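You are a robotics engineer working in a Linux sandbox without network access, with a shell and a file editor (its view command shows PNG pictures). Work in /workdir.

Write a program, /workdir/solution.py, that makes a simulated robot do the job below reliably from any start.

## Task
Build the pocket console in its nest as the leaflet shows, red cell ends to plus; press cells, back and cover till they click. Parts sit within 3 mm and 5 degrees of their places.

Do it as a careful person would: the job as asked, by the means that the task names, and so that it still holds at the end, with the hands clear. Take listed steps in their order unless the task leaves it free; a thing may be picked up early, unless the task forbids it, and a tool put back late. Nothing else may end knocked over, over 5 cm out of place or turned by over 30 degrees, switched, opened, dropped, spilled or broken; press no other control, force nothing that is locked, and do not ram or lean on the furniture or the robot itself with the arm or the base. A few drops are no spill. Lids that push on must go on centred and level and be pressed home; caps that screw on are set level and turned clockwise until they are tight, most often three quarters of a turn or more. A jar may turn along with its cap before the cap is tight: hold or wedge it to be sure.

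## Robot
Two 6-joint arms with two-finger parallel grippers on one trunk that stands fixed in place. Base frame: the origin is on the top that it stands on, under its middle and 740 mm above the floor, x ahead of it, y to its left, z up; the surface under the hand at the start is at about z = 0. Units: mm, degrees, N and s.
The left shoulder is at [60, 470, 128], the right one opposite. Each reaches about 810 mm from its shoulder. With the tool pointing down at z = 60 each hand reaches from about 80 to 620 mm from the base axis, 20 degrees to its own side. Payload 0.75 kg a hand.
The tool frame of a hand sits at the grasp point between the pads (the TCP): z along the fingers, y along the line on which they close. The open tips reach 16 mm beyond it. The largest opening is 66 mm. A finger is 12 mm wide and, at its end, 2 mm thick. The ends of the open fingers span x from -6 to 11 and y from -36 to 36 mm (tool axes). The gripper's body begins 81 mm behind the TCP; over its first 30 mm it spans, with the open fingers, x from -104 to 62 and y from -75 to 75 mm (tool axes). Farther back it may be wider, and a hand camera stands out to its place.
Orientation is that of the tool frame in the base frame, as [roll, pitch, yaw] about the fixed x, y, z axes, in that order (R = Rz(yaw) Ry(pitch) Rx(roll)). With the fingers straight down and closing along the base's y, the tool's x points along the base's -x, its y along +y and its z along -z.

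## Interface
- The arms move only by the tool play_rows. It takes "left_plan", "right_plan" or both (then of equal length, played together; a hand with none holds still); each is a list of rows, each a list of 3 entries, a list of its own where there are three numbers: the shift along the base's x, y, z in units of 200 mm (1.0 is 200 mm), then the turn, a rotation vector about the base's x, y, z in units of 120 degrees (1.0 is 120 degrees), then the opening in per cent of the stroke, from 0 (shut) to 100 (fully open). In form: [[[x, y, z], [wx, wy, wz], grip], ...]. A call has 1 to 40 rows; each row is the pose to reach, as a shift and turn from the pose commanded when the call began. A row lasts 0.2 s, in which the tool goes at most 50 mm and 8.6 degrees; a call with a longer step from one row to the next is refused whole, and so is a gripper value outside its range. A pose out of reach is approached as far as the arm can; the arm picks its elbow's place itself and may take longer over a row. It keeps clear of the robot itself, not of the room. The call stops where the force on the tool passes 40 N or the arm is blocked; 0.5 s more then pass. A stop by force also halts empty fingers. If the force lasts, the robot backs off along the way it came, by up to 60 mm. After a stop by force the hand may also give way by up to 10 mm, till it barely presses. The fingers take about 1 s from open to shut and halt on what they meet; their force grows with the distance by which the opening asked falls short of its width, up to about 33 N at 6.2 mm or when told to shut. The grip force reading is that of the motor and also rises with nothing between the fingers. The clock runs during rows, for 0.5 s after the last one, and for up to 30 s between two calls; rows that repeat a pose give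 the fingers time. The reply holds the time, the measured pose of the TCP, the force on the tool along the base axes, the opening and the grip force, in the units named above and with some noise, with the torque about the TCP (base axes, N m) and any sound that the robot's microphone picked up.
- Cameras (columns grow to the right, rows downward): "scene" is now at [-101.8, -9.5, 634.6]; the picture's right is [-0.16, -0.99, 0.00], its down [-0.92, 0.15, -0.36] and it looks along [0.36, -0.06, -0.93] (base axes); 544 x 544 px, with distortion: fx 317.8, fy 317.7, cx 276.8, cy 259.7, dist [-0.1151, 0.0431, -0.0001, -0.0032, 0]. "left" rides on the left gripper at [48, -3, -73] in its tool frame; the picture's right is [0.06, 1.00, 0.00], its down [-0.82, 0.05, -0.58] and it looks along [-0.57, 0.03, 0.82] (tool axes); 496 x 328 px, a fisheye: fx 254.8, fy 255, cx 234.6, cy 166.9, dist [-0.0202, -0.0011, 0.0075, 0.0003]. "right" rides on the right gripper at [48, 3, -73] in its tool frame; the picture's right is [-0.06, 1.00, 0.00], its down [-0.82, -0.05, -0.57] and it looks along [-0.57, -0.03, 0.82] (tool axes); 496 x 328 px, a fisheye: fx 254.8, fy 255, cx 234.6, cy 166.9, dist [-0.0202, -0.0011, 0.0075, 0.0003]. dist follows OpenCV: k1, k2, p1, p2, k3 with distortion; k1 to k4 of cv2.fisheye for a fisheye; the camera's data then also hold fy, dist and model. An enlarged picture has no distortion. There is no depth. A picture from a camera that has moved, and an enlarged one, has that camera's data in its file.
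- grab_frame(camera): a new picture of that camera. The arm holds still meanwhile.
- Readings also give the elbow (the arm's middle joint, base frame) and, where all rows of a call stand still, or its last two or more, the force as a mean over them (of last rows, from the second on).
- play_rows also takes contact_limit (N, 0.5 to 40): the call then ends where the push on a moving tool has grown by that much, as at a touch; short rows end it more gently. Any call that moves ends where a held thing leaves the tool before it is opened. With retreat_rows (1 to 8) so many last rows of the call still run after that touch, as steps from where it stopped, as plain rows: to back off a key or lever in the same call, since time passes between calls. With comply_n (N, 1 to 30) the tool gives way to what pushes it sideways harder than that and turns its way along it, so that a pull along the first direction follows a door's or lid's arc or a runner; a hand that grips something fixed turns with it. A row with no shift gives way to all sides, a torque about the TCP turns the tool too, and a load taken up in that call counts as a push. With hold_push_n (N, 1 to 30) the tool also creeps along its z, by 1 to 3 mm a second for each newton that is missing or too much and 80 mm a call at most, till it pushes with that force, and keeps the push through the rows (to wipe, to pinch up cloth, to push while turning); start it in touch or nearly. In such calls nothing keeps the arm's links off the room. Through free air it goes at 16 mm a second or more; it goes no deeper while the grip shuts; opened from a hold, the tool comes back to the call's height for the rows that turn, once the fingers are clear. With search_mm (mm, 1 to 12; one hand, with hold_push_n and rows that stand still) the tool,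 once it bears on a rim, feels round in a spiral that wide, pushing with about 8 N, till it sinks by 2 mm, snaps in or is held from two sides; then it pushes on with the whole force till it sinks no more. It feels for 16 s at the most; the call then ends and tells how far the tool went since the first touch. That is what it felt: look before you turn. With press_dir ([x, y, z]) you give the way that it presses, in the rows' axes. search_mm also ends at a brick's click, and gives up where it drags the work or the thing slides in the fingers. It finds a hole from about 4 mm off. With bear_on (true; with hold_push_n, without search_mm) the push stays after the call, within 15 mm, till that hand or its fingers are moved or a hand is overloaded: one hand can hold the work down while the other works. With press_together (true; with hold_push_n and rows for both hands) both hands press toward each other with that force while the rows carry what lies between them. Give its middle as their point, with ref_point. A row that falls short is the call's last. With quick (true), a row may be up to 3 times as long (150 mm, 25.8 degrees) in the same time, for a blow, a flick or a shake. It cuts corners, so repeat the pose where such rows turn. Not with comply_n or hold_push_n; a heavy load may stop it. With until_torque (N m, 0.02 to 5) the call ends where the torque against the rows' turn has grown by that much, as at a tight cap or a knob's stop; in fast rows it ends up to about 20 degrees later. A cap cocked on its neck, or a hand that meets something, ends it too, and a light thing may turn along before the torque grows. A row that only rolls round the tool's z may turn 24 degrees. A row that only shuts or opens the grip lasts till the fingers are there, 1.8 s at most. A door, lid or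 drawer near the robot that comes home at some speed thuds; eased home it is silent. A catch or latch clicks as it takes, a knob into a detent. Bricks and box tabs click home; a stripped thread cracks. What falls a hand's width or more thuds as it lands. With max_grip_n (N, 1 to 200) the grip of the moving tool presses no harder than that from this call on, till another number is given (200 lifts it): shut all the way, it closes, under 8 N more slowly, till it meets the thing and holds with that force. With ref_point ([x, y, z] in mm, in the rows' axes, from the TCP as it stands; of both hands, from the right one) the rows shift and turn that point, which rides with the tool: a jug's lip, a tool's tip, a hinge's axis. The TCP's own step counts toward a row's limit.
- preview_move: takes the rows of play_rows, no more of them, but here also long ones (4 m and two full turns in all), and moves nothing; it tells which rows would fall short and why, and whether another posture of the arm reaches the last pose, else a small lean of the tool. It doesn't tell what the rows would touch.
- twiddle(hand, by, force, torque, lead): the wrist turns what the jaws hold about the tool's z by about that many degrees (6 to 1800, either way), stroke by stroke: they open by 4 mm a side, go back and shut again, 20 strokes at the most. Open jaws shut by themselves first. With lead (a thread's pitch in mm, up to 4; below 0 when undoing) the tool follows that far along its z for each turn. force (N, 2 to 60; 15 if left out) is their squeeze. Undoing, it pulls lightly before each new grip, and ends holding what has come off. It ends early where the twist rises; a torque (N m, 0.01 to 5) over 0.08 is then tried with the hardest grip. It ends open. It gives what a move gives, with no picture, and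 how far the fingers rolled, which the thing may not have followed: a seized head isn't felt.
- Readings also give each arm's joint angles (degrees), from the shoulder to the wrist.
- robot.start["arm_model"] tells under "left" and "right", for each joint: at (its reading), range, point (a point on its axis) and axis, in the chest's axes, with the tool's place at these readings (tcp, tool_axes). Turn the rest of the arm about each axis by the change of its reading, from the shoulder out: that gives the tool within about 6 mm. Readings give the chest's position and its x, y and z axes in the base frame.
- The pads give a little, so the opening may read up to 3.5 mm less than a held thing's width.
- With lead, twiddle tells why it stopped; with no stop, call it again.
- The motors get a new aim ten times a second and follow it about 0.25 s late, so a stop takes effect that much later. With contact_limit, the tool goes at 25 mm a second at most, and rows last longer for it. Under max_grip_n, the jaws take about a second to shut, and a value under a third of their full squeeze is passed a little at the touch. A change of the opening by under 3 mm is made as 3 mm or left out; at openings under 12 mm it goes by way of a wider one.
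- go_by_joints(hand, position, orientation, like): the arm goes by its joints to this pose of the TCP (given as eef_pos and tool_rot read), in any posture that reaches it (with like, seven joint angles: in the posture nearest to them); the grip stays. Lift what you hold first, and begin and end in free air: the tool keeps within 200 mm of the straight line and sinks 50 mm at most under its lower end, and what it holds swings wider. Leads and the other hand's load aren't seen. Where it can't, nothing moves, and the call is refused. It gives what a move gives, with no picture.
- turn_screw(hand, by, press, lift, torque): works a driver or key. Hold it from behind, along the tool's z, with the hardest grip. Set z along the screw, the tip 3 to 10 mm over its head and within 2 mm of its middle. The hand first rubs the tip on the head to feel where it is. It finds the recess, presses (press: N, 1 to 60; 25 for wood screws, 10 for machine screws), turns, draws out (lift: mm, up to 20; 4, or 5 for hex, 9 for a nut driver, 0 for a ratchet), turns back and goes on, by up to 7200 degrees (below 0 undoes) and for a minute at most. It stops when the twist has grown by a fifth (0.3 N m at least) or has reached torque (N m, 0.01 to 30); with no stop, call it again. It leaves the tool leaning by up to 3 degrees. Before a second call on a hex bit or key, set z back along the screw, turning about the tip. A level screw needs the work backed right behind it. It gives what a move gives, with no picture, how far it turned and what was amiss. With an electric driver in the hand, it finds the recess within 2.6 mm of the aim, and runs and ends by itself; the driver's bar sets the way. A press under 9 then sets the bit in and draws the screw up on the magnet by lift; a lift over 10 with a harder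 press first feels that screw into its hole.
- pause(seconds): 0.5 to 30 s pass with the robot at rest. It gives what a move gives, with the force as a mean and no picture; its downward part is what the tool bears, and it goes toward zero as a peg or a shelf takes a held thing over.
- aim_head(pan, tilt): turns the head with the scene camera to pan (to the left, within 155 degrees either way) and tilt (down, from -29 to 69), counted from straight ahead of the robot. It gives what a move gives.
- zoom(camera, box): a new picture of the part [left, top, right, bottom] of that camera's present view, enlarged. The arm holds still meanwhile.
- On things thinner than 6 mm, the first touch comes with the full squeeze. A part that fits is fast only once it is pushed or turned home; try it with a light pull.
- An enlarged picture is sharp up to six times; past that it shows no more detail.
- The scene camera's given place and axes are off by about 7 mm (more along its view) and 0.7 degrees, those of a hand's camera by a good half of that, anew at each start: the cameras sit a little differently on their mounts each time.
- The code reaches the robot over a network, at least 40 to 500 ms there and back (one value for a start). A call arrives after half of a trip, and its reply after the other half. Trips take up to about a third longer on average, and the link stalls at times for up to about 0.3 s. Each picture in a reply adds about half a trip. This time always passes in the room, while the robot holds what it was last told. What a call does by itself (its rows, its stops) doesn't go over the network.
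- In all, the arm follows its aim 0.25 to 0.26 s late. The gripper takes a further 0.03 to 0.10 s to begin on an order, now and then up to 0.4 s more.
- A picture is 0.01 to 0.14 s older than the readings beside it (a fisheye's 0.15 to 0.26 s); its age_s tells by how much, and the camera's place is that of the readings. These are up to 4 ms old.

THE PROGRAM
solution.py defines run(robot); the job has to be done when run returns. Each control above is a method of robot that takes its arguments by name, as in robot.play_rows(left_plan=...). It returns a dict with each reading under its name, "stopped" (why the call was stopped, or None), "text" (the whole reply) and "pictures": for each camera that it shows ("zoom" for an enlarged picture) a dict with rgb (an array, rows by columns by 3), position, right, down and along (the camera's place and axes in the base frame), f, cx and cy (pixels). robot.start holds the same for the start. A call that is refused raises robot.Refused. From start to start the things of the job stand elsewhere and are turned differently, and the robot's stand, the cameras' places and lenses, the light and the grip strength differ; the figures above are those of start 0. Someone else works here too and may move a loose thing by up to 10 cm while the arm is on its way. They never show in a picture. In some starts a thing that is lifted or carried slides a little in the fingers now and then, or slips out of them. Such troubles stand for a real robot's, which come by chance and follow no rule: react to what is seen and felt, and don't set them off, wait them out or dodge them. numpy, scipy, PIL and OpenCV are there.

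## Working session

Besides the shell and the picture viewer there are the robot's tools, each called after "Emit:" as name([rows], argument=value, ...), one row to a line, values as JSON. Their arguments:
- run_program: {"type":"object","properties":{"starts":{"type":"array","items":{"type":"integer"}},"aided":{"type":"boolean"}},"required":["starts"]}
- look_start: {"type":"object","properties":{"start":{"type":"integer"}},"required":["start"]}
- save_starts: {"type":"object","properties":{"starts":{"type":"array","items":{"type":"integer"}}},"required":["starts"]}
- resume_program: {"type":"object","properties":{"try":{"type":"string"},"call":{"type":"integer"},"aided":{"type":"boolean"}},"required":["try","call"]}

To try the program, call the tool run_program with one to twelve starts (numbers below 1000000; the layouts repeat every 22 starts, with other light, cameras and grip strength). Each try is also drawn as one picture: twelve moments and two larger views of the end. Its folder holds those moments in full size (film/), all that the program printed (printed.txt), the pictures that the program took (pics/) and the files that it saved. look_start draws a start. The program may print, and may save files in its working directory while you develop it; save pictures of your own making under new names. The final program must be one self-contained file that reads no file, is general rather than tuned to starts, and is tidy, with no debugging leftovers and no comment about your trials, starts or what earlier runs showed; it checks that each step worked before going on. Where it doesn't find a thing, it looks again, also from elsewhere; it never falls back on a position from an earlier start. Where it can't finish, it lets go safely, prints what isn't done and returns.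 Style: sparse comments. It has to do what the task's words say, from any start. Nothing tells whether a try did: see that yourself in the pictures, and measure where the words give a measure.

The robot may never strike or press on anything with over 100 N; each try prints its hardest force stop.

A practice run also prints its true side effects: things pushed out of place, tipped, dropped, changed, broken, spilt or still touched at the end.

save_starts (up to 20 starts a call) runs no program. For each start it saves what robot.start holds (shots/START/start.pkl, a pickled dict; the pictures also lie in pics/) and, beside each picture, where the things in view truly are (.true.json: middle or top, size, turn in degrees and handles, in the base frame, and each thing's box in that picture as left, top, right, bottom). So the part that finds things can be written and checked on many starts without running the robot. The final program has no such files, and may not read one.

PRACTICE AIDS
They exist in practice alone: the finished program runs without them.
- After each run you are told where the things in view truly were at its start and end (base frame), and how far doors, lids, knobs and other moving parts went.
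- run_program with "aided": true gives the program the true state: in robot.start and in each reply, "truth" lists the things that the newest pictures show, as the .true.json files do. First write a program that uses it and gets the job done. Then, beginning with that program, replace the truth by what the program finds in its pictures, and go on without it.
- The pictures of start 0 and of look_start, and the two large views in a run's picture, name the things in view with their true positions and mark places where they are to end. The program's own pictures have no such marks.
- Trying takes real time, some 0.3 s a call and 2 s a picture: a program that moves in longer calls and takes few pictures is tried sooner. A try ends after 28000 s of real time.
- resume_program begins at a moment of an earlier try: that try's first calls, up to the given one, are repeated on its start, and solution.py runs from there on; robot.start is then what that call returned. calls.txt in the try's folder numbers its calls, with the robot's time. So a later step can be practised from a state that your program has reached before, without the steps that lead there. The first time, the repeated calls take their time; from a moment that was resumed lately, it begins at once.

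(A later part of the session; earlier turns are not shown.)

```bash
cd /workdir && cat src/f_arm.py
```

```text
# ---------------------------------------------------------------- the arms

class Trouble(Exception):
    """A step did not work out."""


class NoWay(Trouble):
    """A move was not begun, because it cannot be made."""


TIP = pose([3.7, 0, 15.3], rot([0, 0.4, 0]))


def approach(hand):
    """The way in which a hand comes up to its work."""
    return hand[:3, 2] if slant(hand) > 28 else np.array([0, 0, -1.0])


class Calibration:
    """Kalman filter for the errors of the arms and the head, and for where the fixtures stand."""

    def __init__(self):
        self.x, self.P, self.slots = np.zeros(0), np.zeros((0, 0)), {}

    def enter(self, key, value, spread):
        if key not in self.slots:
            self.slots[key] = slice(len(self.x), len(self.x) + len(value))
            self.x, self.P = np.r_[self.x, value], block_diag(self.P, np.eye(len(value)))
        slot = self.slots[key]
        self.P[slot], self.P[:, slot] = 0, 0
        self.x[slot], self.P[slot, slot] = value, np.diag(np.square(spread))

    def of(self, key):
        return self.x[self.slots[key]]

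    def miss(self, eye, fixture, seen, centre, x):
        """How far the fixture's place is from where the eye saw it, and how that changes with the estimate."""
        def at(x):
            return gap(eye.posed(x[self.slots[eye]]) @ seen @ centre, fixture.posed(x[self.slots[fixture]]) @ centre)

        r, J = at(x), np.zeros((6, len(x)))
        for k in np.r_[self.slots[eye], self.slots[fixture]]:
            J[:, k] = (at(x + 0.01 * (np.arange(len(x)) == k)) - r) / 0.01
        return r, J

    def doubt(self, eye, fixture):
        J = self.miss(eye, fixture, inv(eye.T) @ fixture.T, np.eye(4), self.x)[1]
        return np.sqrt(np.trace((J @ self.P @ J.T)[:3, :3]))

    def observe(self, eye, fixture, found):
        """Takes in a fit of a fixture; what the errors do not explain becomes the eye's trim for that place."""
        seen, centre = inv(eye.T) @ found.T, shift(*apply(inv(found.T), found.centre))
        slot, x, eye.trim = self.slots[fixture], self.x, np.zeros(3)
        self.P[slot, slot] += np.diag(np.square([0.15, 0.15, 0.02, 0.05]))
        noise = 2 * found.doubt + np.diag(np.square([0.3, 0.3, 0.3, 0.12, 0.12, 0.12]))
        for _ in range(2):
            r, J = self.miss(eye, fixture, seen, centre, x)
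            r = r + J @ (self.x - x)
            S = J @ self.P @ J.T + noise
            surprise = r @ np.linalg.solve(S, r)
            gain = self.P @ J.T @ np.linalg.inv(S + noise * max(0.0, surprise / 12 - 1))
            x = self.x - gain @ r
        self.x, self.P = x, self.P - gain @ J @ self.P
        eye.trim = self.miss(eye, fixture, seen, centre, x)[0][:3]


class Eye:
    """Something that carries a camera."""

    def __init__(self, robot, name, calibration, picture):
        self.robot, self.name, self.calibration = robot, name, calibration
        self.lens, self.camera, self.trim = View(picture), np.eye(4), np.zeros(3)

    @property
    def T(self):
        return self.posed(self.calibration.of(self))

    def picture(self, point=None, radius=0.0):
        """The whole picture, or an enlarged one of a ball round a point."""
        lens = self.lens
        lens.T = self.T @ self.camera
        if point is None:
            return self.placed(View(self.robot.grab_frame(camera=self.name)["pictures"][self.name]))
        half = np.clip(radius * scale(lens, point), lens.size[0] / 12, lens.size.min() / 2 - 1)
        u, v = np.clip(lens.project(point), half, lens.size - half)
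        box = [float(edge) for edge in (u - half, v - half, u + half, v + half)]
        return self.placed(View(self.robot.zoom(camera=self.name, box=box)["pictures"]["zoom"]))


class Head(Eye):
    def __init__(self, robot, calibration):
        robot.aim_head(pan=0, tilt=68)
        super().__init__(robot, "scene", calibration, robot.grab_frame(camera="scene")["pictures"]["scene"])
        self.mount = self.lens.T
        calibration.enter(self, np.zeros(6), [7, 7, 9, 0.7, 0.7, 0.7])

    def posed(self, errors):
        return shift(*self.trim) @ nudge(self.mount, errors)

    def placed(self, view):
        view.T, view.own = self.T, []
        return view


class Play:
    """A cloud of guesses at each joint's dead band, narrowed by how the joints answer small commands."""

    BAND = np.array([0.28, 1.05, 0.5, 0.14, 0.25, 0.15])
    CREEP = np.array([0.085, 0.03, 0.1, 0.2, 0.12, 0.2])
    random = np.random.default_rng(0)

    def __init__(self, middle, turning):
        self.turning = turning
        self.middle = middle + self.scatter([0.035, 0.1, 0.07, 0.04, 0.07, 0.07], 0.13)
        self.band = self.BAND * (1 + self.scatter([0.2, 0.08, 0.15, 0.2, 0.25, 0.2], 0))

    def scatter(self, each, turned):
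        noise = self.random.normal(size=(200, 9))
        return noise[:, :6] * each + turned * noise[:, 6:] @ self.turning.T

    def motion(self, lag):
        beyond = lag[..., None, :] - self.middle
        return beyond - (1 - self.CREEP) * np.clip(beyond, -self.band, self.band)

    def learn(self, lag, moved):
        guessed = self.motion(lag) + self.scatter(0.035, 0.035)
        state = np.c_[self.middle, self.band]
        a, b = state - state.mean(0), guessed - guessed.mean(0)
        state += (moved - guessed) @ np.linalg.solve(b.T @ b, b.T @ a)
        self.middle, self.band = state[:, :6] + self.scatter(0.04, 0.045), np.maximum(state[:, 6:], 0.04)

    def best(self, lag, coupling, slopes, goal):
        """The change of the first three joints' commands that comes nearest to a goal for slopes @ motion."""
        wanted = np.linalg.solve(slopes[:3] @ coupling, goal[:3])
        mean, spread = (self.middle.mean(0) - lag)[:3] + wanted, np.diag((self.BAND[:3] + np.abs(wanted) / 2) ** 2)
        for _ in range(6):
            tries = self.random.multivariate_normal(mean, spread, 100)
            misses = self.motion(lag + tries @ coupling.T) @ slopes.T - goal
            cost = np.sum(misses.mean(1) ** 2 + 0.4 * misses.var(1), 1) + 0.1 * np.sum(tries ** 2, 1)
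            best = tries[np.argsort(cost)[:12]]
            mean, spread = best[:4].mean(0), 1.5 * np.cov(best.T)
        return best[0]


class Arm(Eye):
    """Moves one hand in the calibrated frame, making up for each joint's sag and friction."""

    FRICTION = np.array([0.2, 1.0, 0.38, 0.08, 0.12, 0.12])
    STIFFNESS = np.array([130.0, 130.0, 227.0, 78.0, 100.0, 20.0])
    HULL = np.array([ball for s in SIGNS for ball in ((-4, s * 35, -46, 141), (-13, s * 34, -109, 168))])

    def __init__(self, robot, name, calibration, tray):
        start = robot.start
        super().__init__(robot, name, calibration, start["pictures"][name])
        chest = pose(start["chest position"], Rotation.from_matrix(np.array(start["chest axes"]).T).as_matrix())
        self.chain = Chain(start["arm_model"][name], chest)
        self.base, self.tray = self.chain.point[1], tray
        self.stand_by = shift(205, np.sign(self.base[1]) * 330, 170) @ DOWN
        calibration.enter(self, np.zeros(12), [0.8, 0.6, 0.4, 3, 3, 3, 0.4, 0.4, 0.6, 0.25, 0.25, 0.25])
        self.read(start)
        self.camera = inv(self.tool @ TIP) @ self.lens.T
        self.command, self.opening, self.squeeze, self.load = self.tool, 66, 15.0, None
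        self.play, self.lost, self.calibrated, self.clicks = None, True, False, 0

    def read(self, reply):
        name = self.name
        self.tool = pose(reply[name + "_eef_pos"],
                         Rotation.from_euler("xyz", reply[name + "_tool_rot"], degrees=True).as_matrix())
        self.q = self.chain.ik(self.tool, np.array(reply[name + "_joint angles"])[self.chain.live])
        self.width, self.reply = reply[name + "_grip_width"], reply

    def placed(self, view):
        view.T, view.own = self.T @ self.camera, [(jaws(round(2 * self.width) / 2), self.T)]
        return view

    def errors(self, errors=None):
        errors = self.calibration.of(self) if errors is None else errors
        return errors[:6], TIP @ nudge(np.eye(4), errors[6:])

    def posed(self, errors=None, q=None):
        offsets, tip = self.errors(errors)
        return shift(*self.trim) @ self.chain.fk((self.q if q is None else q) + offsets) @ tip

    def solve(self, T, near=None, margin=8):
        """Joint readings that put the hand at T with the wrist unflipped, or None."""
        offsets, tip = self.errors()
        tool = shift(*-self.trim) @ T @ inv(tip)
        if near is None:
            out = tool[:3, 3] - 220 * tool[:3, 2] - self.base
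            waist = self.chain.at[0] + self.chain.axis[0, 2] * wrap(np.degrees(
                np.arctan2(out[1], out[0]) - np.arctan2(*(self.chain.point[4] - self.base)[1::-1])))
            near = np.array([waist, 0.0, 110.0, 0.0, 70.0, 0.0])
            axis = self.chain.forward(near)[1][3:, 5]
            level = between(tool[:3, 2], self.chain.fk(near)[:3, 2]) @ tool[:3, :3]
            near[5] = rotvec(level @ self.chain.fk(near)[:3, :3].T) @ axis
        q = self.chain.ik(tool, near + offsets)
        if np.abs(gap(self.chain.fk(q), tool)).max() > 0.01:
            return None
        q = wrap(q - offsets)
        within = np.all((q > self.chain.range[:, 0] + margin) & (q < self.chain.range[:, 1] - margin))
        return q if within and abs(q[3]) < 110 - 2 * margin and min(q[2], q[4]) > 6 + 2 * margin else None

    def above(self, T, height):
        """The pose that much higher, set more upright where the arm's reach asks for it."""
        upright = pose(T[:3, 3], between(T[:3, 2], [0, 0, -1.0]) @ T[:3, :3])
        poses = [shift(z=height) @ blend(T, upright, s) for s in (0, 0.3, 0.6, 1)]
        return next((P for P in poses if self.solve(P, margin=3) is not None), poses[0])

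    def joints(self, T, near=None):
        q = self.solve(T, near, margin=2)
        if q is None:
            raise NoWay(f"the {self.name} arm cannot reach {np.round(T[:3, 3])}")
        return q

    def route(self, poses, q=None):
        """Joint readings through the poses that keep the fingertips on straight lines."""
        path = [self.q if q is None else q]
        for T in poses:
            a = path[-1]
            b = self.joints(T, a if np.linalg.norm(gap(self.posed(q=a), T)[3:]) < 30 else None)
            A, B = (apply(self.chain.fk(end), TIP[:3, 3]) for end in (a, b))
            length = np.linalg.norm(B - A)
            steps = np.linspace(0, 1, 2 + int(max(length / (14 if self.load else 30), np.abs(b - a).max() / 7)))
            for s in np.r_[steps[1:-1], 0.15 * steps[-2] + 0.85]:
                q = a + s * (b - a)
                on_line = pose(A + s * (B - A), (self.chain.fk(q) @ TIP)[:3, :3])
                path.append(self.chain.ik(on_line @ inv(TIP), q))
            path.append(b)
        return path[1:]

    def batches(self, poses):
        """Cuts commanded poses into the rows of calls."""
        steps, start, last = [], self.command, self.command
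        for T in poses:
            d = gap(last, T)
            n = int(max(np.linalg.norm(d[:3]) / 48, np.linalg.norm(d[3:]) / 8.4)) + 1
            steps, last = steps + [blend(last, T, (i + 1) / n) for i in range(n)], T
        while steps:
            rows = []
            while steps and len(rows) < 40 and not (rows and np.linalg.norm(rows[-1][1]) > 1.37):
                last = steps.pop(0)
                d = gap(start, last)
                rows.append([(d[:3] / 200).tolist(), (d[3:] / 120).tolist(), self.opening / 0.66])
            start = last
            yield {self.name + "_plan": rows}, last

    def lead(self, q):
        """By how much the joints' commands exceed their readings when friction bears none of the arm's weight."""
        reach = np.linalg.norm((self.chain.fk(q)[:3, 3] - self.base)[:2])
        return np.array([0, -0.5 - 0.0017 * reach, -0.3, 0, 0.02, 0])

    def at_rest(self, q):
        return self.chain.fk(q + self.lead(q))

    def send(self, poses):
        for plan, self.command in self.batches(poses):
            self.read(self.robot.play_rows(max_grip_n=self.squeeze, **plan))
            self.clicks += any(sound in self.reply["text"].lower() for sound in ("click", "snap"))
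            if self.reply["stopped"]:
                self.command, self.lost, self.play = self.tool, True, None
                raise Trouble(f"the {self.name} arm was stopped: {self.reply['stopped']}")

    def leeway(self, q):
        """About how far the hand keeps from where the robot will not let it go, next to its own foot."""
        away = apply(self.chain.fk(q) @ TIP, self.HULL[:, :3]) - [*self.base[:2], 30]
        away[:, 2] = np.maximum(away[:, 2], 0)
        return np.min(np.linalg.norm(away, axis=1) - self.HULL[:, 3])

    def can_follow(self, path):
        """Asks the robot whether its own body is out of the way along these readings, and just beside them."""
        rows, turned = [], np.zeros(3)
        for q in path[::-1 - len(path) // 40][::-1]:
            T = self.at_rest(q)
            margin = np.r_[3 * unit((self.base - T[:3, 3])[:2]), -2] * min(1.0, np.abs(q - self.q).max() / 30)
            d = gap(self.command, shift(*margin) @ T)
            turned = min(d[3:], d[3:] - 360 * unit(d[3:]), key=lambda same: np.linalg.norm(same - turned))
            rows.append([(d[:3] / 200).tolist(), (turned / 120).tolist(), self.opening / 0.66])
        return "fall short" not in self.robot.preview_move(**{self.name + "_plan": rows})["text"]

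    def keep_up(self, aim):
        if np.abs(self.q - aim).max() > 4:
            self.command, self.lost = self.at_rest(self.q), True
            raise Trouble(f"the {self.name} arm fell short")

    def regain(self):
        """Commands the present pose outright, in free air, so that the command is known again."""
        T = self.at_rest(self.q)
        like = np.zeros(7)
        like[self.chain.live] = self.q
        self.read(self.robot.go_by_joints(hand=self.name, position=T[:3, 3].tolist(), like=like.tolist(),
                                          orientation=Rotation.from_matrix(T[:3, :3]).as_euler("xyz", True).tolist()))
        self.command, self.lost, self.play = T, False, None

    def follow(self, path):
        """Goes along joint readings, leaning into each joint's friction on the way and easing off at the end."""
        aims, way, last = [], np.zeros(6), self.q
        for q in path:
            way = np.where(np.abs(q - last) > 0.012, np.sign(q - last), way)
            aims.append(self.chain.fk(q + self.lead(q) + way * self.FRICTION))
            last = q
        self.play = None
        self.send(aims + aims[-1:] + [self.chain.fk(last + self.lead(last) + way * self.FRICTION * [0, 0.6, 0, 0, 0, 0])])
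        self.keep_up(last)

    def move(self, *poses):
        self.follow(self.route(poses))

    def slopes(self):
        """The fingertips' motion for each joint."""
        tool, J = self.chain.forward(self.q)
        J[:3] += np.radians(np.cross(J[3:].T, tool[:3, :3] @ TIP[:3, 3]).T)
        return J

    def wind(self, force):
        """How far the joints' commands must lead for the fingertips to exert a force."""
        return np.degrees(np.degrees(force @ self.slopes()[:3])) / 1000 / self.STIFFNESS

    def left(self, T):
        """The shift of the load, or of the empty fingertips, that is left till the hand is at T."""
        point = self.load.local if self.load else np.eye(4)
        return gap(self.T @ point, T @ point)[:3]

    def align(self, T, within):
        """Turns the hand like T; the robot follows turns only to some tenths of a degree."""
        for _ in range(5):
            miss = gap(self.T, T)[3:]
            if abs(miss[2]) < within and np.linalg.norm(miss[:2]) < within + 0.6:
                return
            self.play = None
            self.send([nudge(self.command @ TIP, np.r_[np.zeros(3), miss]) @ inv(TIP)] * 2)
            self.keep_up(self.chain.ik(self.command, self.q))

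    def step(self, move, T, force=np.zeros(3), least=-np.inf):
        """Shifts the fingertips a little, turned like T; learns from it if they made the least share of the move."""
        before, slopes, wind = self.q, self.slopes(), self.wind(force)
        aim = self.chain.ik(self.command, before)
        rates = np.linalg.inv(self.chain.forward(aim)[1])
        self.play = self.play or Play(self.lead(before), rates[:, 3:])
        shifting = np.linalg.inv(rates[:3, :3])
        weights = np.r_[1, 1, 0.85, np.full(3, 0.1 + (self.load.shape.size / 200 if self.load else 0))]
        goal = np.r_[move, np.clip(gap(self.T, T)[3:], -1, 1)]
        change = self.play.best(aim - before - wind, rates[:, :3] @ shifting, weights[:, None] * slopes, weights * goal)
        self.send([shift(*shifting @ change) @ self.command] * 2)
        aim = self.chain.ik(self.command, before) - wind
        self.keep_up(aim - self.lead(before))
        if slopes[:3] @ (self.q - before) @ move / (move @ move + 1e-6) > least:
            self.play.learn(aim - before, self.q - before)

    def creep(self, T, within=(0.4, 0.7), pace=3.0, tries=14):
        """Steps to T through free air, keeping to the line of approach."""
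        axis = approach(T)
        for _ in range(tries):
            left = self.left(T)
            along, across = left @ axis, left - (left @ axis) * axis
            if np.linalg.norm(across) < within[0] and abs(along) < within[1]:
                break
            on = np.clip(0.75 * along, -pace, pace) * np.clip(2 - np.linalg.norm(across) / (within[0] + 0.6), 0, 1)
            self.step(np.clip(across, -4, 4) + on * axis, T)

    def guide(self, T, bound=0.0, pace=1.5):
        """Goes to T along the line of approach, unless something stops the hand; gives the way that is left.

        Over the last stretch, as long as bound, it lets itself be led a little to the side.
        """
        axis = approach(T) * np.sign(self.left(T) @ approach(T))
        force, along = 0.0, self.left(T) @ axis
        while along > 0.4 and force < 2.5:
            across, before = np.clip(self.left(T) - along * axis, -1.2, 1.2), along
            if along < bound:
                across *= max(0.0, 1 - 0.5 / (np.linalg.norm(across) + 1e-6))
            self.step(across + min(along + 0.1, pace) * axis, T, force * axis, 0.2)
            along = self.left(T) @ axis
            force = force + 0.7 if before - along < 0.3 else max(0.0, force - 0.4 * (before - along))
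        self.step(np.zeros(3), T, least=np.inf)
        return self.left(T) @ axis

    def push(self):
        """Winds the joints up so that the fingertips press straight down by some newtons more."""
        aim = self.chain.ik(self.command, self.q)
        self.send([self.chain.fk(aim + self.wind([0, 0, -force])) for force in (1.0, 2.0, 3.0)])

    def set_opening(self, width):
        width = int(np.clip(round(width), 0, 66))
        if width != self.opening:
            self.opening = width
            self.send([self.command] * 3)

    def find_fingers(self):
        """Measures how the camera sits on the hand."""
        views = []
        for width in (66, 24):
            self.set_opening(width)
            tips = [apply(self.T, [0, y, -4]) for y in ((-33, 33) if width > 30 else (0,))]
            views.append([self.picture(tip, 24) for tip in tips])
            for view in views[-1]:
                view.T = self.camera
        spread, guesses = (5, 5, 5, 0.4, 0.4, 0.4), []
        for start in product(range(-6, 7, 3), repeat=3):
            T = fit(views[0], jaws(66), shift(*start), reach=3, spread=spread, prior=np.eye(4), count=100).T
            guesses.append([fit(group, jaws(width), T, reach=1, spread=spread, prior=np.eye(4), centre=np.zeros(3))
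                            for group, width in zip(views, (66, 24))])
        fits = max(guesses, key=lambda pair: pair[0].score + pair[1].score)
        if min(found.score for found in fits) < 0.6:
            raise Trouble(f"the {self.name} fingers were not made out")
        weights = [np.linalg.inv(found.doubt) for found in fits]
        mean = np.linalg.solve(sum(weights), sum(w @ gap(np.eye(4), found.T) for w, found in zip(weights, fits)))
        self.camera = inv(nudge(np.eye(4), mean)) @ self.camera
        self.set_opening(66)
```

```bash
cd /workdir && cat src/e_models.py; cat exp/log.py; cat exp/e0.py exp/e1.py; cat build.sh
```

```text
# ---------------------------------------------------------------- the kit
# Frames: x away from the robot, y to its left, z up, each part as it lies in the finished console.

MAT, TAN, PURPLE, STEEL, IVORY = (120, 165, 148), (205, 192, 168), (140, 95, 195), (170, 174, 184), (215, 212, 202)
ORANGE, TEAL, RED, GREEN = (225, 120, 52), (30, 140, 145), (205, 55, 55), (35, 115, 62)
WHITE, GREY, SLATE, DARK, BLACK = (215, 217, 222), (160, 163, 170), (92, 96, 110), (62, 62, 68), (46, 46, 50)
SIGNS = (-1, 1)
FLOOR, WALL = 22.0, 31.75


def face_shape():
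    cuts = [slab(0, 0, 33.2, 44.2, 19.9, FLOOR), disc(9, 42, 5.55, 19, FLOOR + 0.02), disc(1, 57, 5.55, 19, FLOOR + 0.02),
            slab(-3, -50, 21.9, 7.9, 19, FLOOR), slab(-3, -50, 7.9, 21.9, 19, FLOOR)]
    solids = [slab(0, 0, 58, 144, 20, FLOOR, PURPLE, holes=cuts),
              slab(0, 0, 33.2, 44.2, 19.1, 19.2, (160, 168, 162), traced=False),
              block(-29, -27.15, -72, 72, FLOOR, WALL, PURPLE), block(27.15, 29, -40.5, 40.5, FLOOR, WALL, PURPLE),
              disc(-16, 47, 10.2, FLOOR, 24.45, PURPLE, holes=[disc(-16, 47, 9.33, FLOOR, 24.45)])]
    solids += [disc(x, y, 7.37, FLOOR - 0.03, FLOOR + 0.04, paint, holes=[disc(x, y, 5.55, 20, 23, traced=False)])
               for x, y, paint in ((9, 42, (55, 165, 175)), (1, 57, ORANGE))]
    solids += [slab(-20.5 + 3 * i, 47, 1.2, 11.1, FLOOR - 0.03, FLOOR + 0.04, DARK) for i in range(4)]
    for x, y in ((19.5, 30), (-19.1, -32)):
        solids += [disc(x, y, 2.9, FLOOR, 32, PURPLE), disc(x, y, 1.5, 32, 35.2, PURPLE),
                   disc(x, y, 1.5, 35.2, 36.9, PURPLE, r1=0.45)]
    for b in SIGNS:
        solids += [block(-27.15, 29, b * 70.15, b * 72, FLOOR, WALL, PURPLE),
                   block(27.15, 29, b * 63.5, b * 70.15, FLOOR, WALL, PURPLE),
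                   block(21.8, 23, b * 42, b * 62, FLOOR, 25.5, PURPLE),
                   disc(17, b * 66, 2.15, FLOOR, 32, PURPLE), disc(-21, b * 65.7, 2.15, FLOOR, 32, PURPLE)]
        for a in SIGNS:
            solids += [block(a * 20.5, a * 21.7, b * 19.1, b * 25.5, FLOOR, 25.7, PURPLE),
                       block(a * 15, a * 20.5, b * 25.5, b * 26.7, FLOOR, 25.7, PURPLE),
                       block(a * 25.2, a * 26.9, b * 20, b * 28, FLOOR, 34.4, PURPLE),
                       block(a * 12, a * 20, b * 68.2, b * 69.9, FLOOR, 34.4, PURPLE)]
    return Shape(solids)


def nest_shape():
    clamps = [clamp for s in SIGNS for clamp in (block(s * 30.2, s * 37, -25.9, 25.9, 14.5, 24.3, IVORY),
                                                 block(-19.9, 19.9, s * 73, s * 80, 14.5, 24.3, IVORY))]
    return Shape([slab(0, 0, 94.1, 182.3, 0, 14.5, STEEL)] + clamps)


def tray_shape(x, y, stands):
    solids = [slab(0, 0, 2 * x, 2 * y, 0, 4, TAN), block(x - 2.65, x, -39, 39, 9.9, 30, traced=False)]
    for s in SIGNS:
        solids += [block(s * x, s * (x - 2.65), -y, y, 4, 9.9, TAN),
                   block(2.65 - x, x - 2.65, s * y, s * (y - 2.65), 4, 9.9, TAN)]
    return Shape(solids + stands)


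def key_tray_shape():
    stands = [(54, -14, 21.7, 21.7), (-2, 56, 15.7, 15.7), (-2, 18, 10.6, 10.6), (-2, -14.4, 10.6, 10.6),
              (-50.6, 34, 9.8, 21.9), (-50.6, -30, 9.8, 21.9), (54, -60, 18, 18), (-2, -58, 10, 25.8)]
    return tray_shape(89.8, 94.8, [slab(*stand, 4, 10, TAN) for stand in stands]
                      + [slab(52, 46, 32, 42, 4, 10, TAN, traced=False)])


def board_tray_shape():
    cradles = [slab(x, y, 16, 5, 4, 12, TAN, traced=False) for x in (-56, -88) for y in (-61, -31)]
    return tray_shape(124.7, 94.8, cradles)


def speaker_shape():
    return Shape([disc(0, 0, 8.25, 0, 0.75, r1=9), disc(0, 0, 9, 0.75, 4), disc(0, 0, 9, 4, 4.7, r1=6), disc(0, 0, 6, 4.7, 8),
                  disc(0, 0, 5.9, 8, 8.02, WHITE, traced=False), disc(0, 0, 4.52, 8.02, 8.05, DARK),
                  disc(0, 0, 8.2, -0.02, 0, WHITE, traced=False), disc(0, 0, 7.75, -0.02, -0.05, DARK)])


def screen_shape():
    return Shape([slab(0, 0, 39.5, 49.5, 0.1, 7.15, (120, 115, 108)), slab(0, 0, 39.5, 49.5, 7.1, 7.2, WHITE, traced=False),
                  block(-19.75, -8.8, -13.1, 13.1, 7.2, 7.28, (220, 140, 70))])


def round_key_shape(paint):
    return Shape([disc(0, 0, 4, 0, 0.9, paint, r1=4.84), disc(0, 0, 4.84, 0.9, 5.3, paint),
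                  disc(0, 0, 6.3, 5.3, 11, paint, holes=[disc(0, 0, 4.35, 8.25, 11)])])


def cross_key_shape():
    return Shape([slab(0, 0, 20.2, 6.26, 0.35, 5.02, DARK), slab(0, 0, 6.26, 20.2, 0.35, 5.02, DARK),
                  disc(0, 0, 12.47, 5.02, 11.02, DARK, holes=[disc(0, 0, 9.56, 8, 11.02)]),
                  disc(0, 0, 3, 0, 0.35, DARK, traced=False)])


def shoulder_key_shape():
    return Shape([block(-1.2, 3.9, -10.6, 10.6, 0, 9.4, GREY), block(-3.85, -1.2, -12.9, 12.9, 0, 9.4, GREY)])


def oval_pad_shape():
    a = np.linspace(0, np.pi, 17)
    end = np.c_[7.35 * np.cos(a), 7.35 * np.sin(a) + 8.45]
    solids = [prism(np.vstack([end, -end]), 3.2, 6.25, WHITE)]
    for y in (-8.5, 8.5):
        solids += [disc(0, y, 2.16, 6.25, 6.45, DARK), disc(0, y, 3.5, 0, 3.2, WHITE, traced=False)]
    return Shape(solids)


def round_pad_shape():
    dots = [disc(x, y, 2.16, 6.3, 6.5, DARK) for x, y in ((7.5, 0), (0, 7.5), (-7.5, 0), (0, -7.5))]
    return Shape([disc(0, 0, 12.57, 3.5, 5.7, WHITE), disc(0, 0, 12.57, 5.7, 6.3, WHITE, r1=11.97),
                  disc(0, 0, 8.5, 0, 3.5, WHITE, traced=False)] + dots)


def board_shape():
    solids = [slab(0, 0, 48, 134, 0, 1.55, GREEN, holes=[disc(19.5, 30, 2, -1, 1.55), disc(-19.1, -32, 2, -1, 1.55)]),
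              slab(4, -48, 14, 14, 1.55, 3.05, BLACK), slab(-4, 44, 15.9, 7.7, 1.55, 3.55, BLACK),
              slab(-18.9, -48, 8.1, 9.3, 1.55, 5.2)] + [disc(x, 58, 3.15, 1.55, 8.1, (25, 35, 70)) for x in (-2, 10)]
    for x in (-13, 13):
        solids += [slab(x, 0, 11, 45.2, 1.55, 2.3, BLACK), block(x - 6.55, x + 6.55, -24.75, -22.55, 9.8, 10.7, RED)]
        for b in SIGNS:
            solids.append(block(x - 6.5, x + 6.5, b * 22.6, b * 24.7, 1.55, 10.6, BLACK))
            solids += [block(x + a * 5.6, x + a * 7.1, b * 13, b * 19, 1.55, 7.6, BLACK) for a in SIGNS]
    return Shape(solids)


def cell_shape():
    pieces = [disc(0, 0, 5.08, -21.3, -10.2, RED), disc(0, 0, 5.08, -10.2, 21.65, (66, 68, 80)),
              disc(0, 0, 5.08, 21.65, 22.1, WHITE, r1=4.6, traced=False), disc(0, 0, 1.8, -22.2, -21.3, traced=False)]
    return Shape([piece.moved(turn(x=-90)) for piece in pieces])


def back_shape():
    cuts = [slab(0, 0, 43, 52, 14.7, 16.6), slab(0, 0, 54.3, 140.3, -1, 14.8, traced=False)]
    return Shape([slab(0, 0, 57.8, 143.8, 0, 16.6, PURPLE, holes=cuts)])


def cover_shape():
    return Shape([slab(0, 0, 46.4, 56.2, 3.5, 7, SLATE), slab(0, 0, 42, 51, 0, 3.5, SLATE, traced=False)])


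@lru_cache(maxsize=None)
def jaws(width):
    """Both fingers in the hand's frame, whose origin lies between their ends."""
    solids = []
    for s in SIGNS:
        def cut(x0, x1, y0, y1):
            return [(x, s * (width / 2 + y)) for x, y in ((x0, y0), (x1, y0), (x1, y1), (x0, y1))]
        waist = cut(-19.3, 13.1, 3.95, 19.5)
        solids += [prism(waist, -40, 0, BLACK, cut(-5.04, 5.04, -0.13, 1.45)),
                   prism(cut(-27, 18, 6.2, 24), -62, -40, BLACK, waist, traced=False),
                   prism(cut(10, 27, 6, 24), -68, -54, BLACK, cut(10, 25, 5.5, 23), traced=False)]
    shape = Shape(solids)
    outer = shape.edges[:, :2, 2].max(1) > -39
    shape.edges, shape.hollow = shape.edges[outer], shape.hollow[outer]
    return shape


def skin(solid, pitch, part=1.0):
    """Points all over a solid's sides, from its high end over the given part of its length."""
    length, points = np.linalg.norm(solid.high - solid.low, axis=1).max() * part, []
    for s in np.linspace(0, part, 2 + int(length / pitch)):
        ring = solid.high + s * (solid.low - solid.high)
        for a, b in zip(ring, np.roll(ring, -1, 0)):
            points.append(np.linspace(a, b, 1 + int(np.linalg.norm(b - a) / pitch), endpoint=False))
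    return np.vstack(points)


@lru_cache(maxsize=None)
def hand_points(width):
    """The fingers, with the strips that their ends sweep on the way in, and the bulk behind them."""
    fingers = jaws(width).solids
    swept = [block(-5, 5, s * width / 2, s * (width / 2 + 0.1), -12, 0) for s in SIGNS]
    bulk = [block(-108, 58, -75, 75, -127, -96), block(-40, 40, -40, 40, -230, -127),
            slab(0, 0, 42, 42, -25, 0).moved(shift(44, 0, -88) @ turn(y=-35))]
    return (np.vstack([skin(f, 1.3, 0.3) for f in fingers[::3]] + [skin(s, 2.0) for s in swept]
                      + [skin(f, 5.0) for f in fingers]), np.vstack([skin(b, 18.0) for b in bulk]))


TABLE = Shape([block(-400, 900, -900, 900, -30, 0, MAT, traced=False)]), np.eye(4)
FEET = Shape([prism(circle(60, y, r, 8), z0, z1, traced=False) for y in (-470, 470)
              for r, z0, z1 in ((105, 0, 12.5), (65, 12.5, 80))] + [disc(0, 0, 48, 0, 40, traced=False)]), np.eye(4)
POST_AND_LEAFLET = Shape([disc(0, 0, 34, 40, 600), prism([(318, -330), (600, -330), (600, 330), (318, 330)], 0, 270,
                                                         top=[(390, -330), (600, -330), (600, 330), (390, 330)])]), np.eye(4)


import pickle, time
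LOG=[]; _P=[]; T00=time.time()
def say(*a):
    _P.append(' '.join(str(np.round(x,2)) if isinstance(x,(float,np.ndarray,np.floating)) else str(x) for x in a)); open('say.txt','a').write(_P[-1]+'\n')
np.set_printoptions(precision=2,suppress=True,linewidth=200,legacy="1.25")
NPIC=[0]; VIEWS={}; NOW=[0.0]; BENCH=[None]
_pic=Eye.picture
def _picture(self,point=None,radius=0.0):
    v=_pic(self,point,radius); NPIC[0]+=1; v.n=NPIC[0]; v.eye=self.name; v.width=getattr(self,'width',0)
    d={k:x for k,x in v.__dict__.items() if k not in('rgb','own','slopes')}; d['hand']=self.T; d['t']=NOW[0]; d['q']=getattr(self,'q',None)
    d['jpg']=cv2.imencode('.jpg',v.rgb[...,::-1],[cv2.IMWRITE_JPEG_QUALITY,96,cv2.IMWRITE_JPEG_SAMPLING_FACTOR,cv2.IMWRITE_JPEG_SAMPLING_FACTOR_444])[1]
    b=BENCH[0]
    if b: d['world']={t.name:t.T for t in b.fixtures+[p for p in b.parts if b.ground(p) is not None]}
    VIEWS[v.n]=d
    return v
Eye.picture=_picture
_read=Arm.read
def _rd(self,reply):
    _read(self,reply); NOW[0]=reply['time']
    LOG.append(dict(kind='read',arm=self.name,t=reply['time'],q=self.q.copy(),T=self.T if self in self.calibration.slots else None,cmd=getattr(self,'command',None),w=self.width,opening=getattr(self,'opening',66),f=reply[self.name+'_ft_force'],ff=reply[self.name+'_finger_force'],stopped=reply.get('stopped'),truth=reply.get('truth'),
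       extra={k:v for k,v in reply.items() if not k.startswith(('stops','left','right','chest','head','pictures','text','truth','time','stopped','arm_model'))}))
    if LOG[-1]['extra'] or reply.get('stopped'): say('     EXTRA',LOG[-1]['extra'],reply.get('stopped'))
    for line in reply.get('text','').split('\n'):
        if any(w in line.lower() for w in ('click','sound','thud','heard')): say('     TEXT',line)
Arm.read=_rd
import traceback
def _short(x):
    if isinstance(x,Fit): return f'Fit({x.score:.2f},{int(x.count)})'
    if isinstance(x,(Part,Fixture,Eye)): return x.name
    if isinstance(x,np.ndarray) and x.shape==(4,4): return f'<{x[0,3]:.1f} {x[1,3]:.1f} {x[2,3]:.1f} l{lean(x):.0f}>'
    if isinstance(x,np.ndarray): return str(x) if x.size<7 else '..'
    if isinstance(x,(float,np.floating)): return f'{x:.2f}'
    if isinstance(x,(tuple,list)): return '('+' '.join(_short(y) for y in x[:7])+')'
    if isinstance(x,Grip): return f'grip{x.width}/{x.centre[2]}'
    return str(x)[:40]
DEPTH=[0]
def watch(cls,name,args=True):
    f=getattr(cls,name)
    def g(self,*a,**k):
        t0=NOW[0]; n0=len(LOG); DEPTH[0]+=1; r='?'
        try:
            r=f(self,*a,**k); return r
        except Exception as e: r='!! '+str(e); raise
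        finally:
            DEPTH[0]-=1; calls=sum(l['kind']=='read' for l in LOG[n0:])
            if name=='fit_in': say('     WALL',round(time.time()-T00),'cpu',round(time.process_time())); dump()
            say(f'{t0:4.0f}+{NOW[0]-t0:<3.0f}#{NPIC[0]:<3}'+' '*DEPTH[0]+name,*([_short(x) for x in a[:args if args is not True else 9]] if args else []),f'[{calls}]','->',r if isinstance(r,str) else _short(r),*([self.left(a[0]),gap(self.T,a[0])[3:].round(1)] if isinstance(self,Arm) else []))
            LOG.append(dict(kind='call',name=name,t0=t0,t=NOW[0],n0=n0,a=[x for x in a if isinstance(x,np.ndarray)]))
    setattr(cls,name,g)
for n in ('creep','guide','align'): watch(Arm,n,1)
for n in ('take_stock','study','locate','choose_grasp','resting','pick','set_down','seat','let_go','fit_in','attempt','press','recover','look_round','calibrate','roll_over'): watch(Builder,n,2)
_lih=Builder.look_in_hand
def _look(self,arm):
    L=arm.load.local.copy(); n0=len(LOG); r=_lih(self,arm); m=shift(*arm.load.shape.middle); say('     in hand',f'#{NPIC[0]}',r,[round(l['score'],2) for l in LOG[n0:] if l['kind']=='fit'],gap(L@m,arm.load.local@m),'at',(arm.load.local@m)[:3,3],'hold z',(arm.hold@m)[2,3],'w',arm.width); return r
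Builder.look_in_hand=_look
_fit=fit
def fit(views,shape,T,*a,**k):
    F=_fit(views,shape,T,*a,**k); b=BENCH[0]
    name=([t.name for t in [b.face,b.keys,b.boards]+b.parts if t.shape is shape] or ['other'])[0] if b else '?'
    LOG.append(dict(kind='fit',name=name,views=[getattr(v,'n',0) for v in views],T0=T,T=F.T,score=F.score,count=F.count,t=NOW[0]))
    return F
_obs=Calibration.observe
def _observe(self,eye,fixture,found):
    c=shift(*apply(inv(found.T),found.centre)); d=gap(fixture.T@c,found.T@c); _obs(self,eye,fixture,found)
    say(f'{NOW[0]:4.0f}    #{NPIC[0]:<3}   obs',eye.name,fixture.name,found.score,int(found.count),d,eye.trim)
Calibration.observe=_observe
_bi=Bench.__init__
def _binit(self,robot):
    _bi(self,robot); BENCH[0]=self
Bench.__init__=_binit
def dump(): pickle.dump(dict(log=LOG,views=VIEWS),open('log.pkl','wb'))
_sits=Builder.inspect
def _s(self,arm,part):
    r=_sits(self,arm,part); F=[l for l in LOG if l['kind']=='fit'][-2:]; say(f'{NOW[0]:4.0f}    #{NPIC[0]:<3}   SITS',part.name,r,self.miss,[round(f['score'],2) for f in F]); return r
Builder.inspect=_s
_push=Arm.push
def _p(self):
    T=self.T; _push(self); say('     push',gap(T,self.T),'z',self.T[2,3],'f',np.array(self.reply[self.name+'_ft_force']),self.clicks)
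Arm.push=_p
_cf=Arm.can_follow
def _c(self,path):
    pm=self.robot.preview_move; box=[]
    class R:
        def preview_move(s,**k): r=pm(**k); box.append(r['text']); return r
    robot,self.robot=self.robot,R()
    try: r=_cf(self,path)
    finally: self.robot=robot
    if not r: say('     ORACLE',len(path),round(min(map(self.leeway,path))),self.posed(q=path[-1])[:3,3].round(),box[0][28:130])
    return r
Arm.can_follow=_c
_mv=Arm.move
def _m(self,*poses):
    _mv(self,*poses); LOG.append(dict(kind='move',arm=self.name,t=NOW[0],miss=gap(poses[-1],self.T),T=poses[-1]))
Arm.move=_m
_run=run
def run(robot):
    try: _run(robot)
    except Exception: say(traceback.format_exc()[-1500:]); print('CRASH')
    finally: dump()
import os,re
def _start_no(robot):
    m=re.search(r'start(\d+)|mockrun/(\d+)',os.getcwd())
    if m: return int(m.group(1) or m.group(2))
    for k in range(22):
        try: s=pickle.load(open(f'/workdir/shots/{k}/start.pkl','rb'))
        except Exception: continue
        if np.allclose(s['pictures']['scene']['position'],robot.start['pictures']['scene']['position']): return k
TRIES=5
def some(robot,names):
    b=Builder(robot); todo=[p for p in b.parts if any(n in p.name for n in names)]
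    for p in b.parts:
        if not p.known and p not in todo: p.known=True
    b.take_stock()
    for p in todo:
        try: b.finish(p)
        except Trouble as t:
            say('GAVE UP',p.name,t); print('gave up',p.name,t); b.withdraw()
            if p.name in('board','back'): break
    b.withdraw()
BIG=['board','cell','back','cover']; LOOSE=['speaker','teal','orange','cross']; SMALL=LOOSE+['screen','shoulder','pad']
def _run(robot):
    k=_start_no(robot); say('start',k,os.getcwd()); some(robot,MODES[k])
ALL=['']
MODES={5:BIG,7:BIG,13:BIG,0:LOOSE,15:['speaker'],9:LOOSE,16:ALL,1:ALL,2:ALL,6:ALL,10:ALL,11:ALL}
#!/bin/sh
cat src/*.py exp/log.py exp/$1.py > ${2:-solution.py}
```

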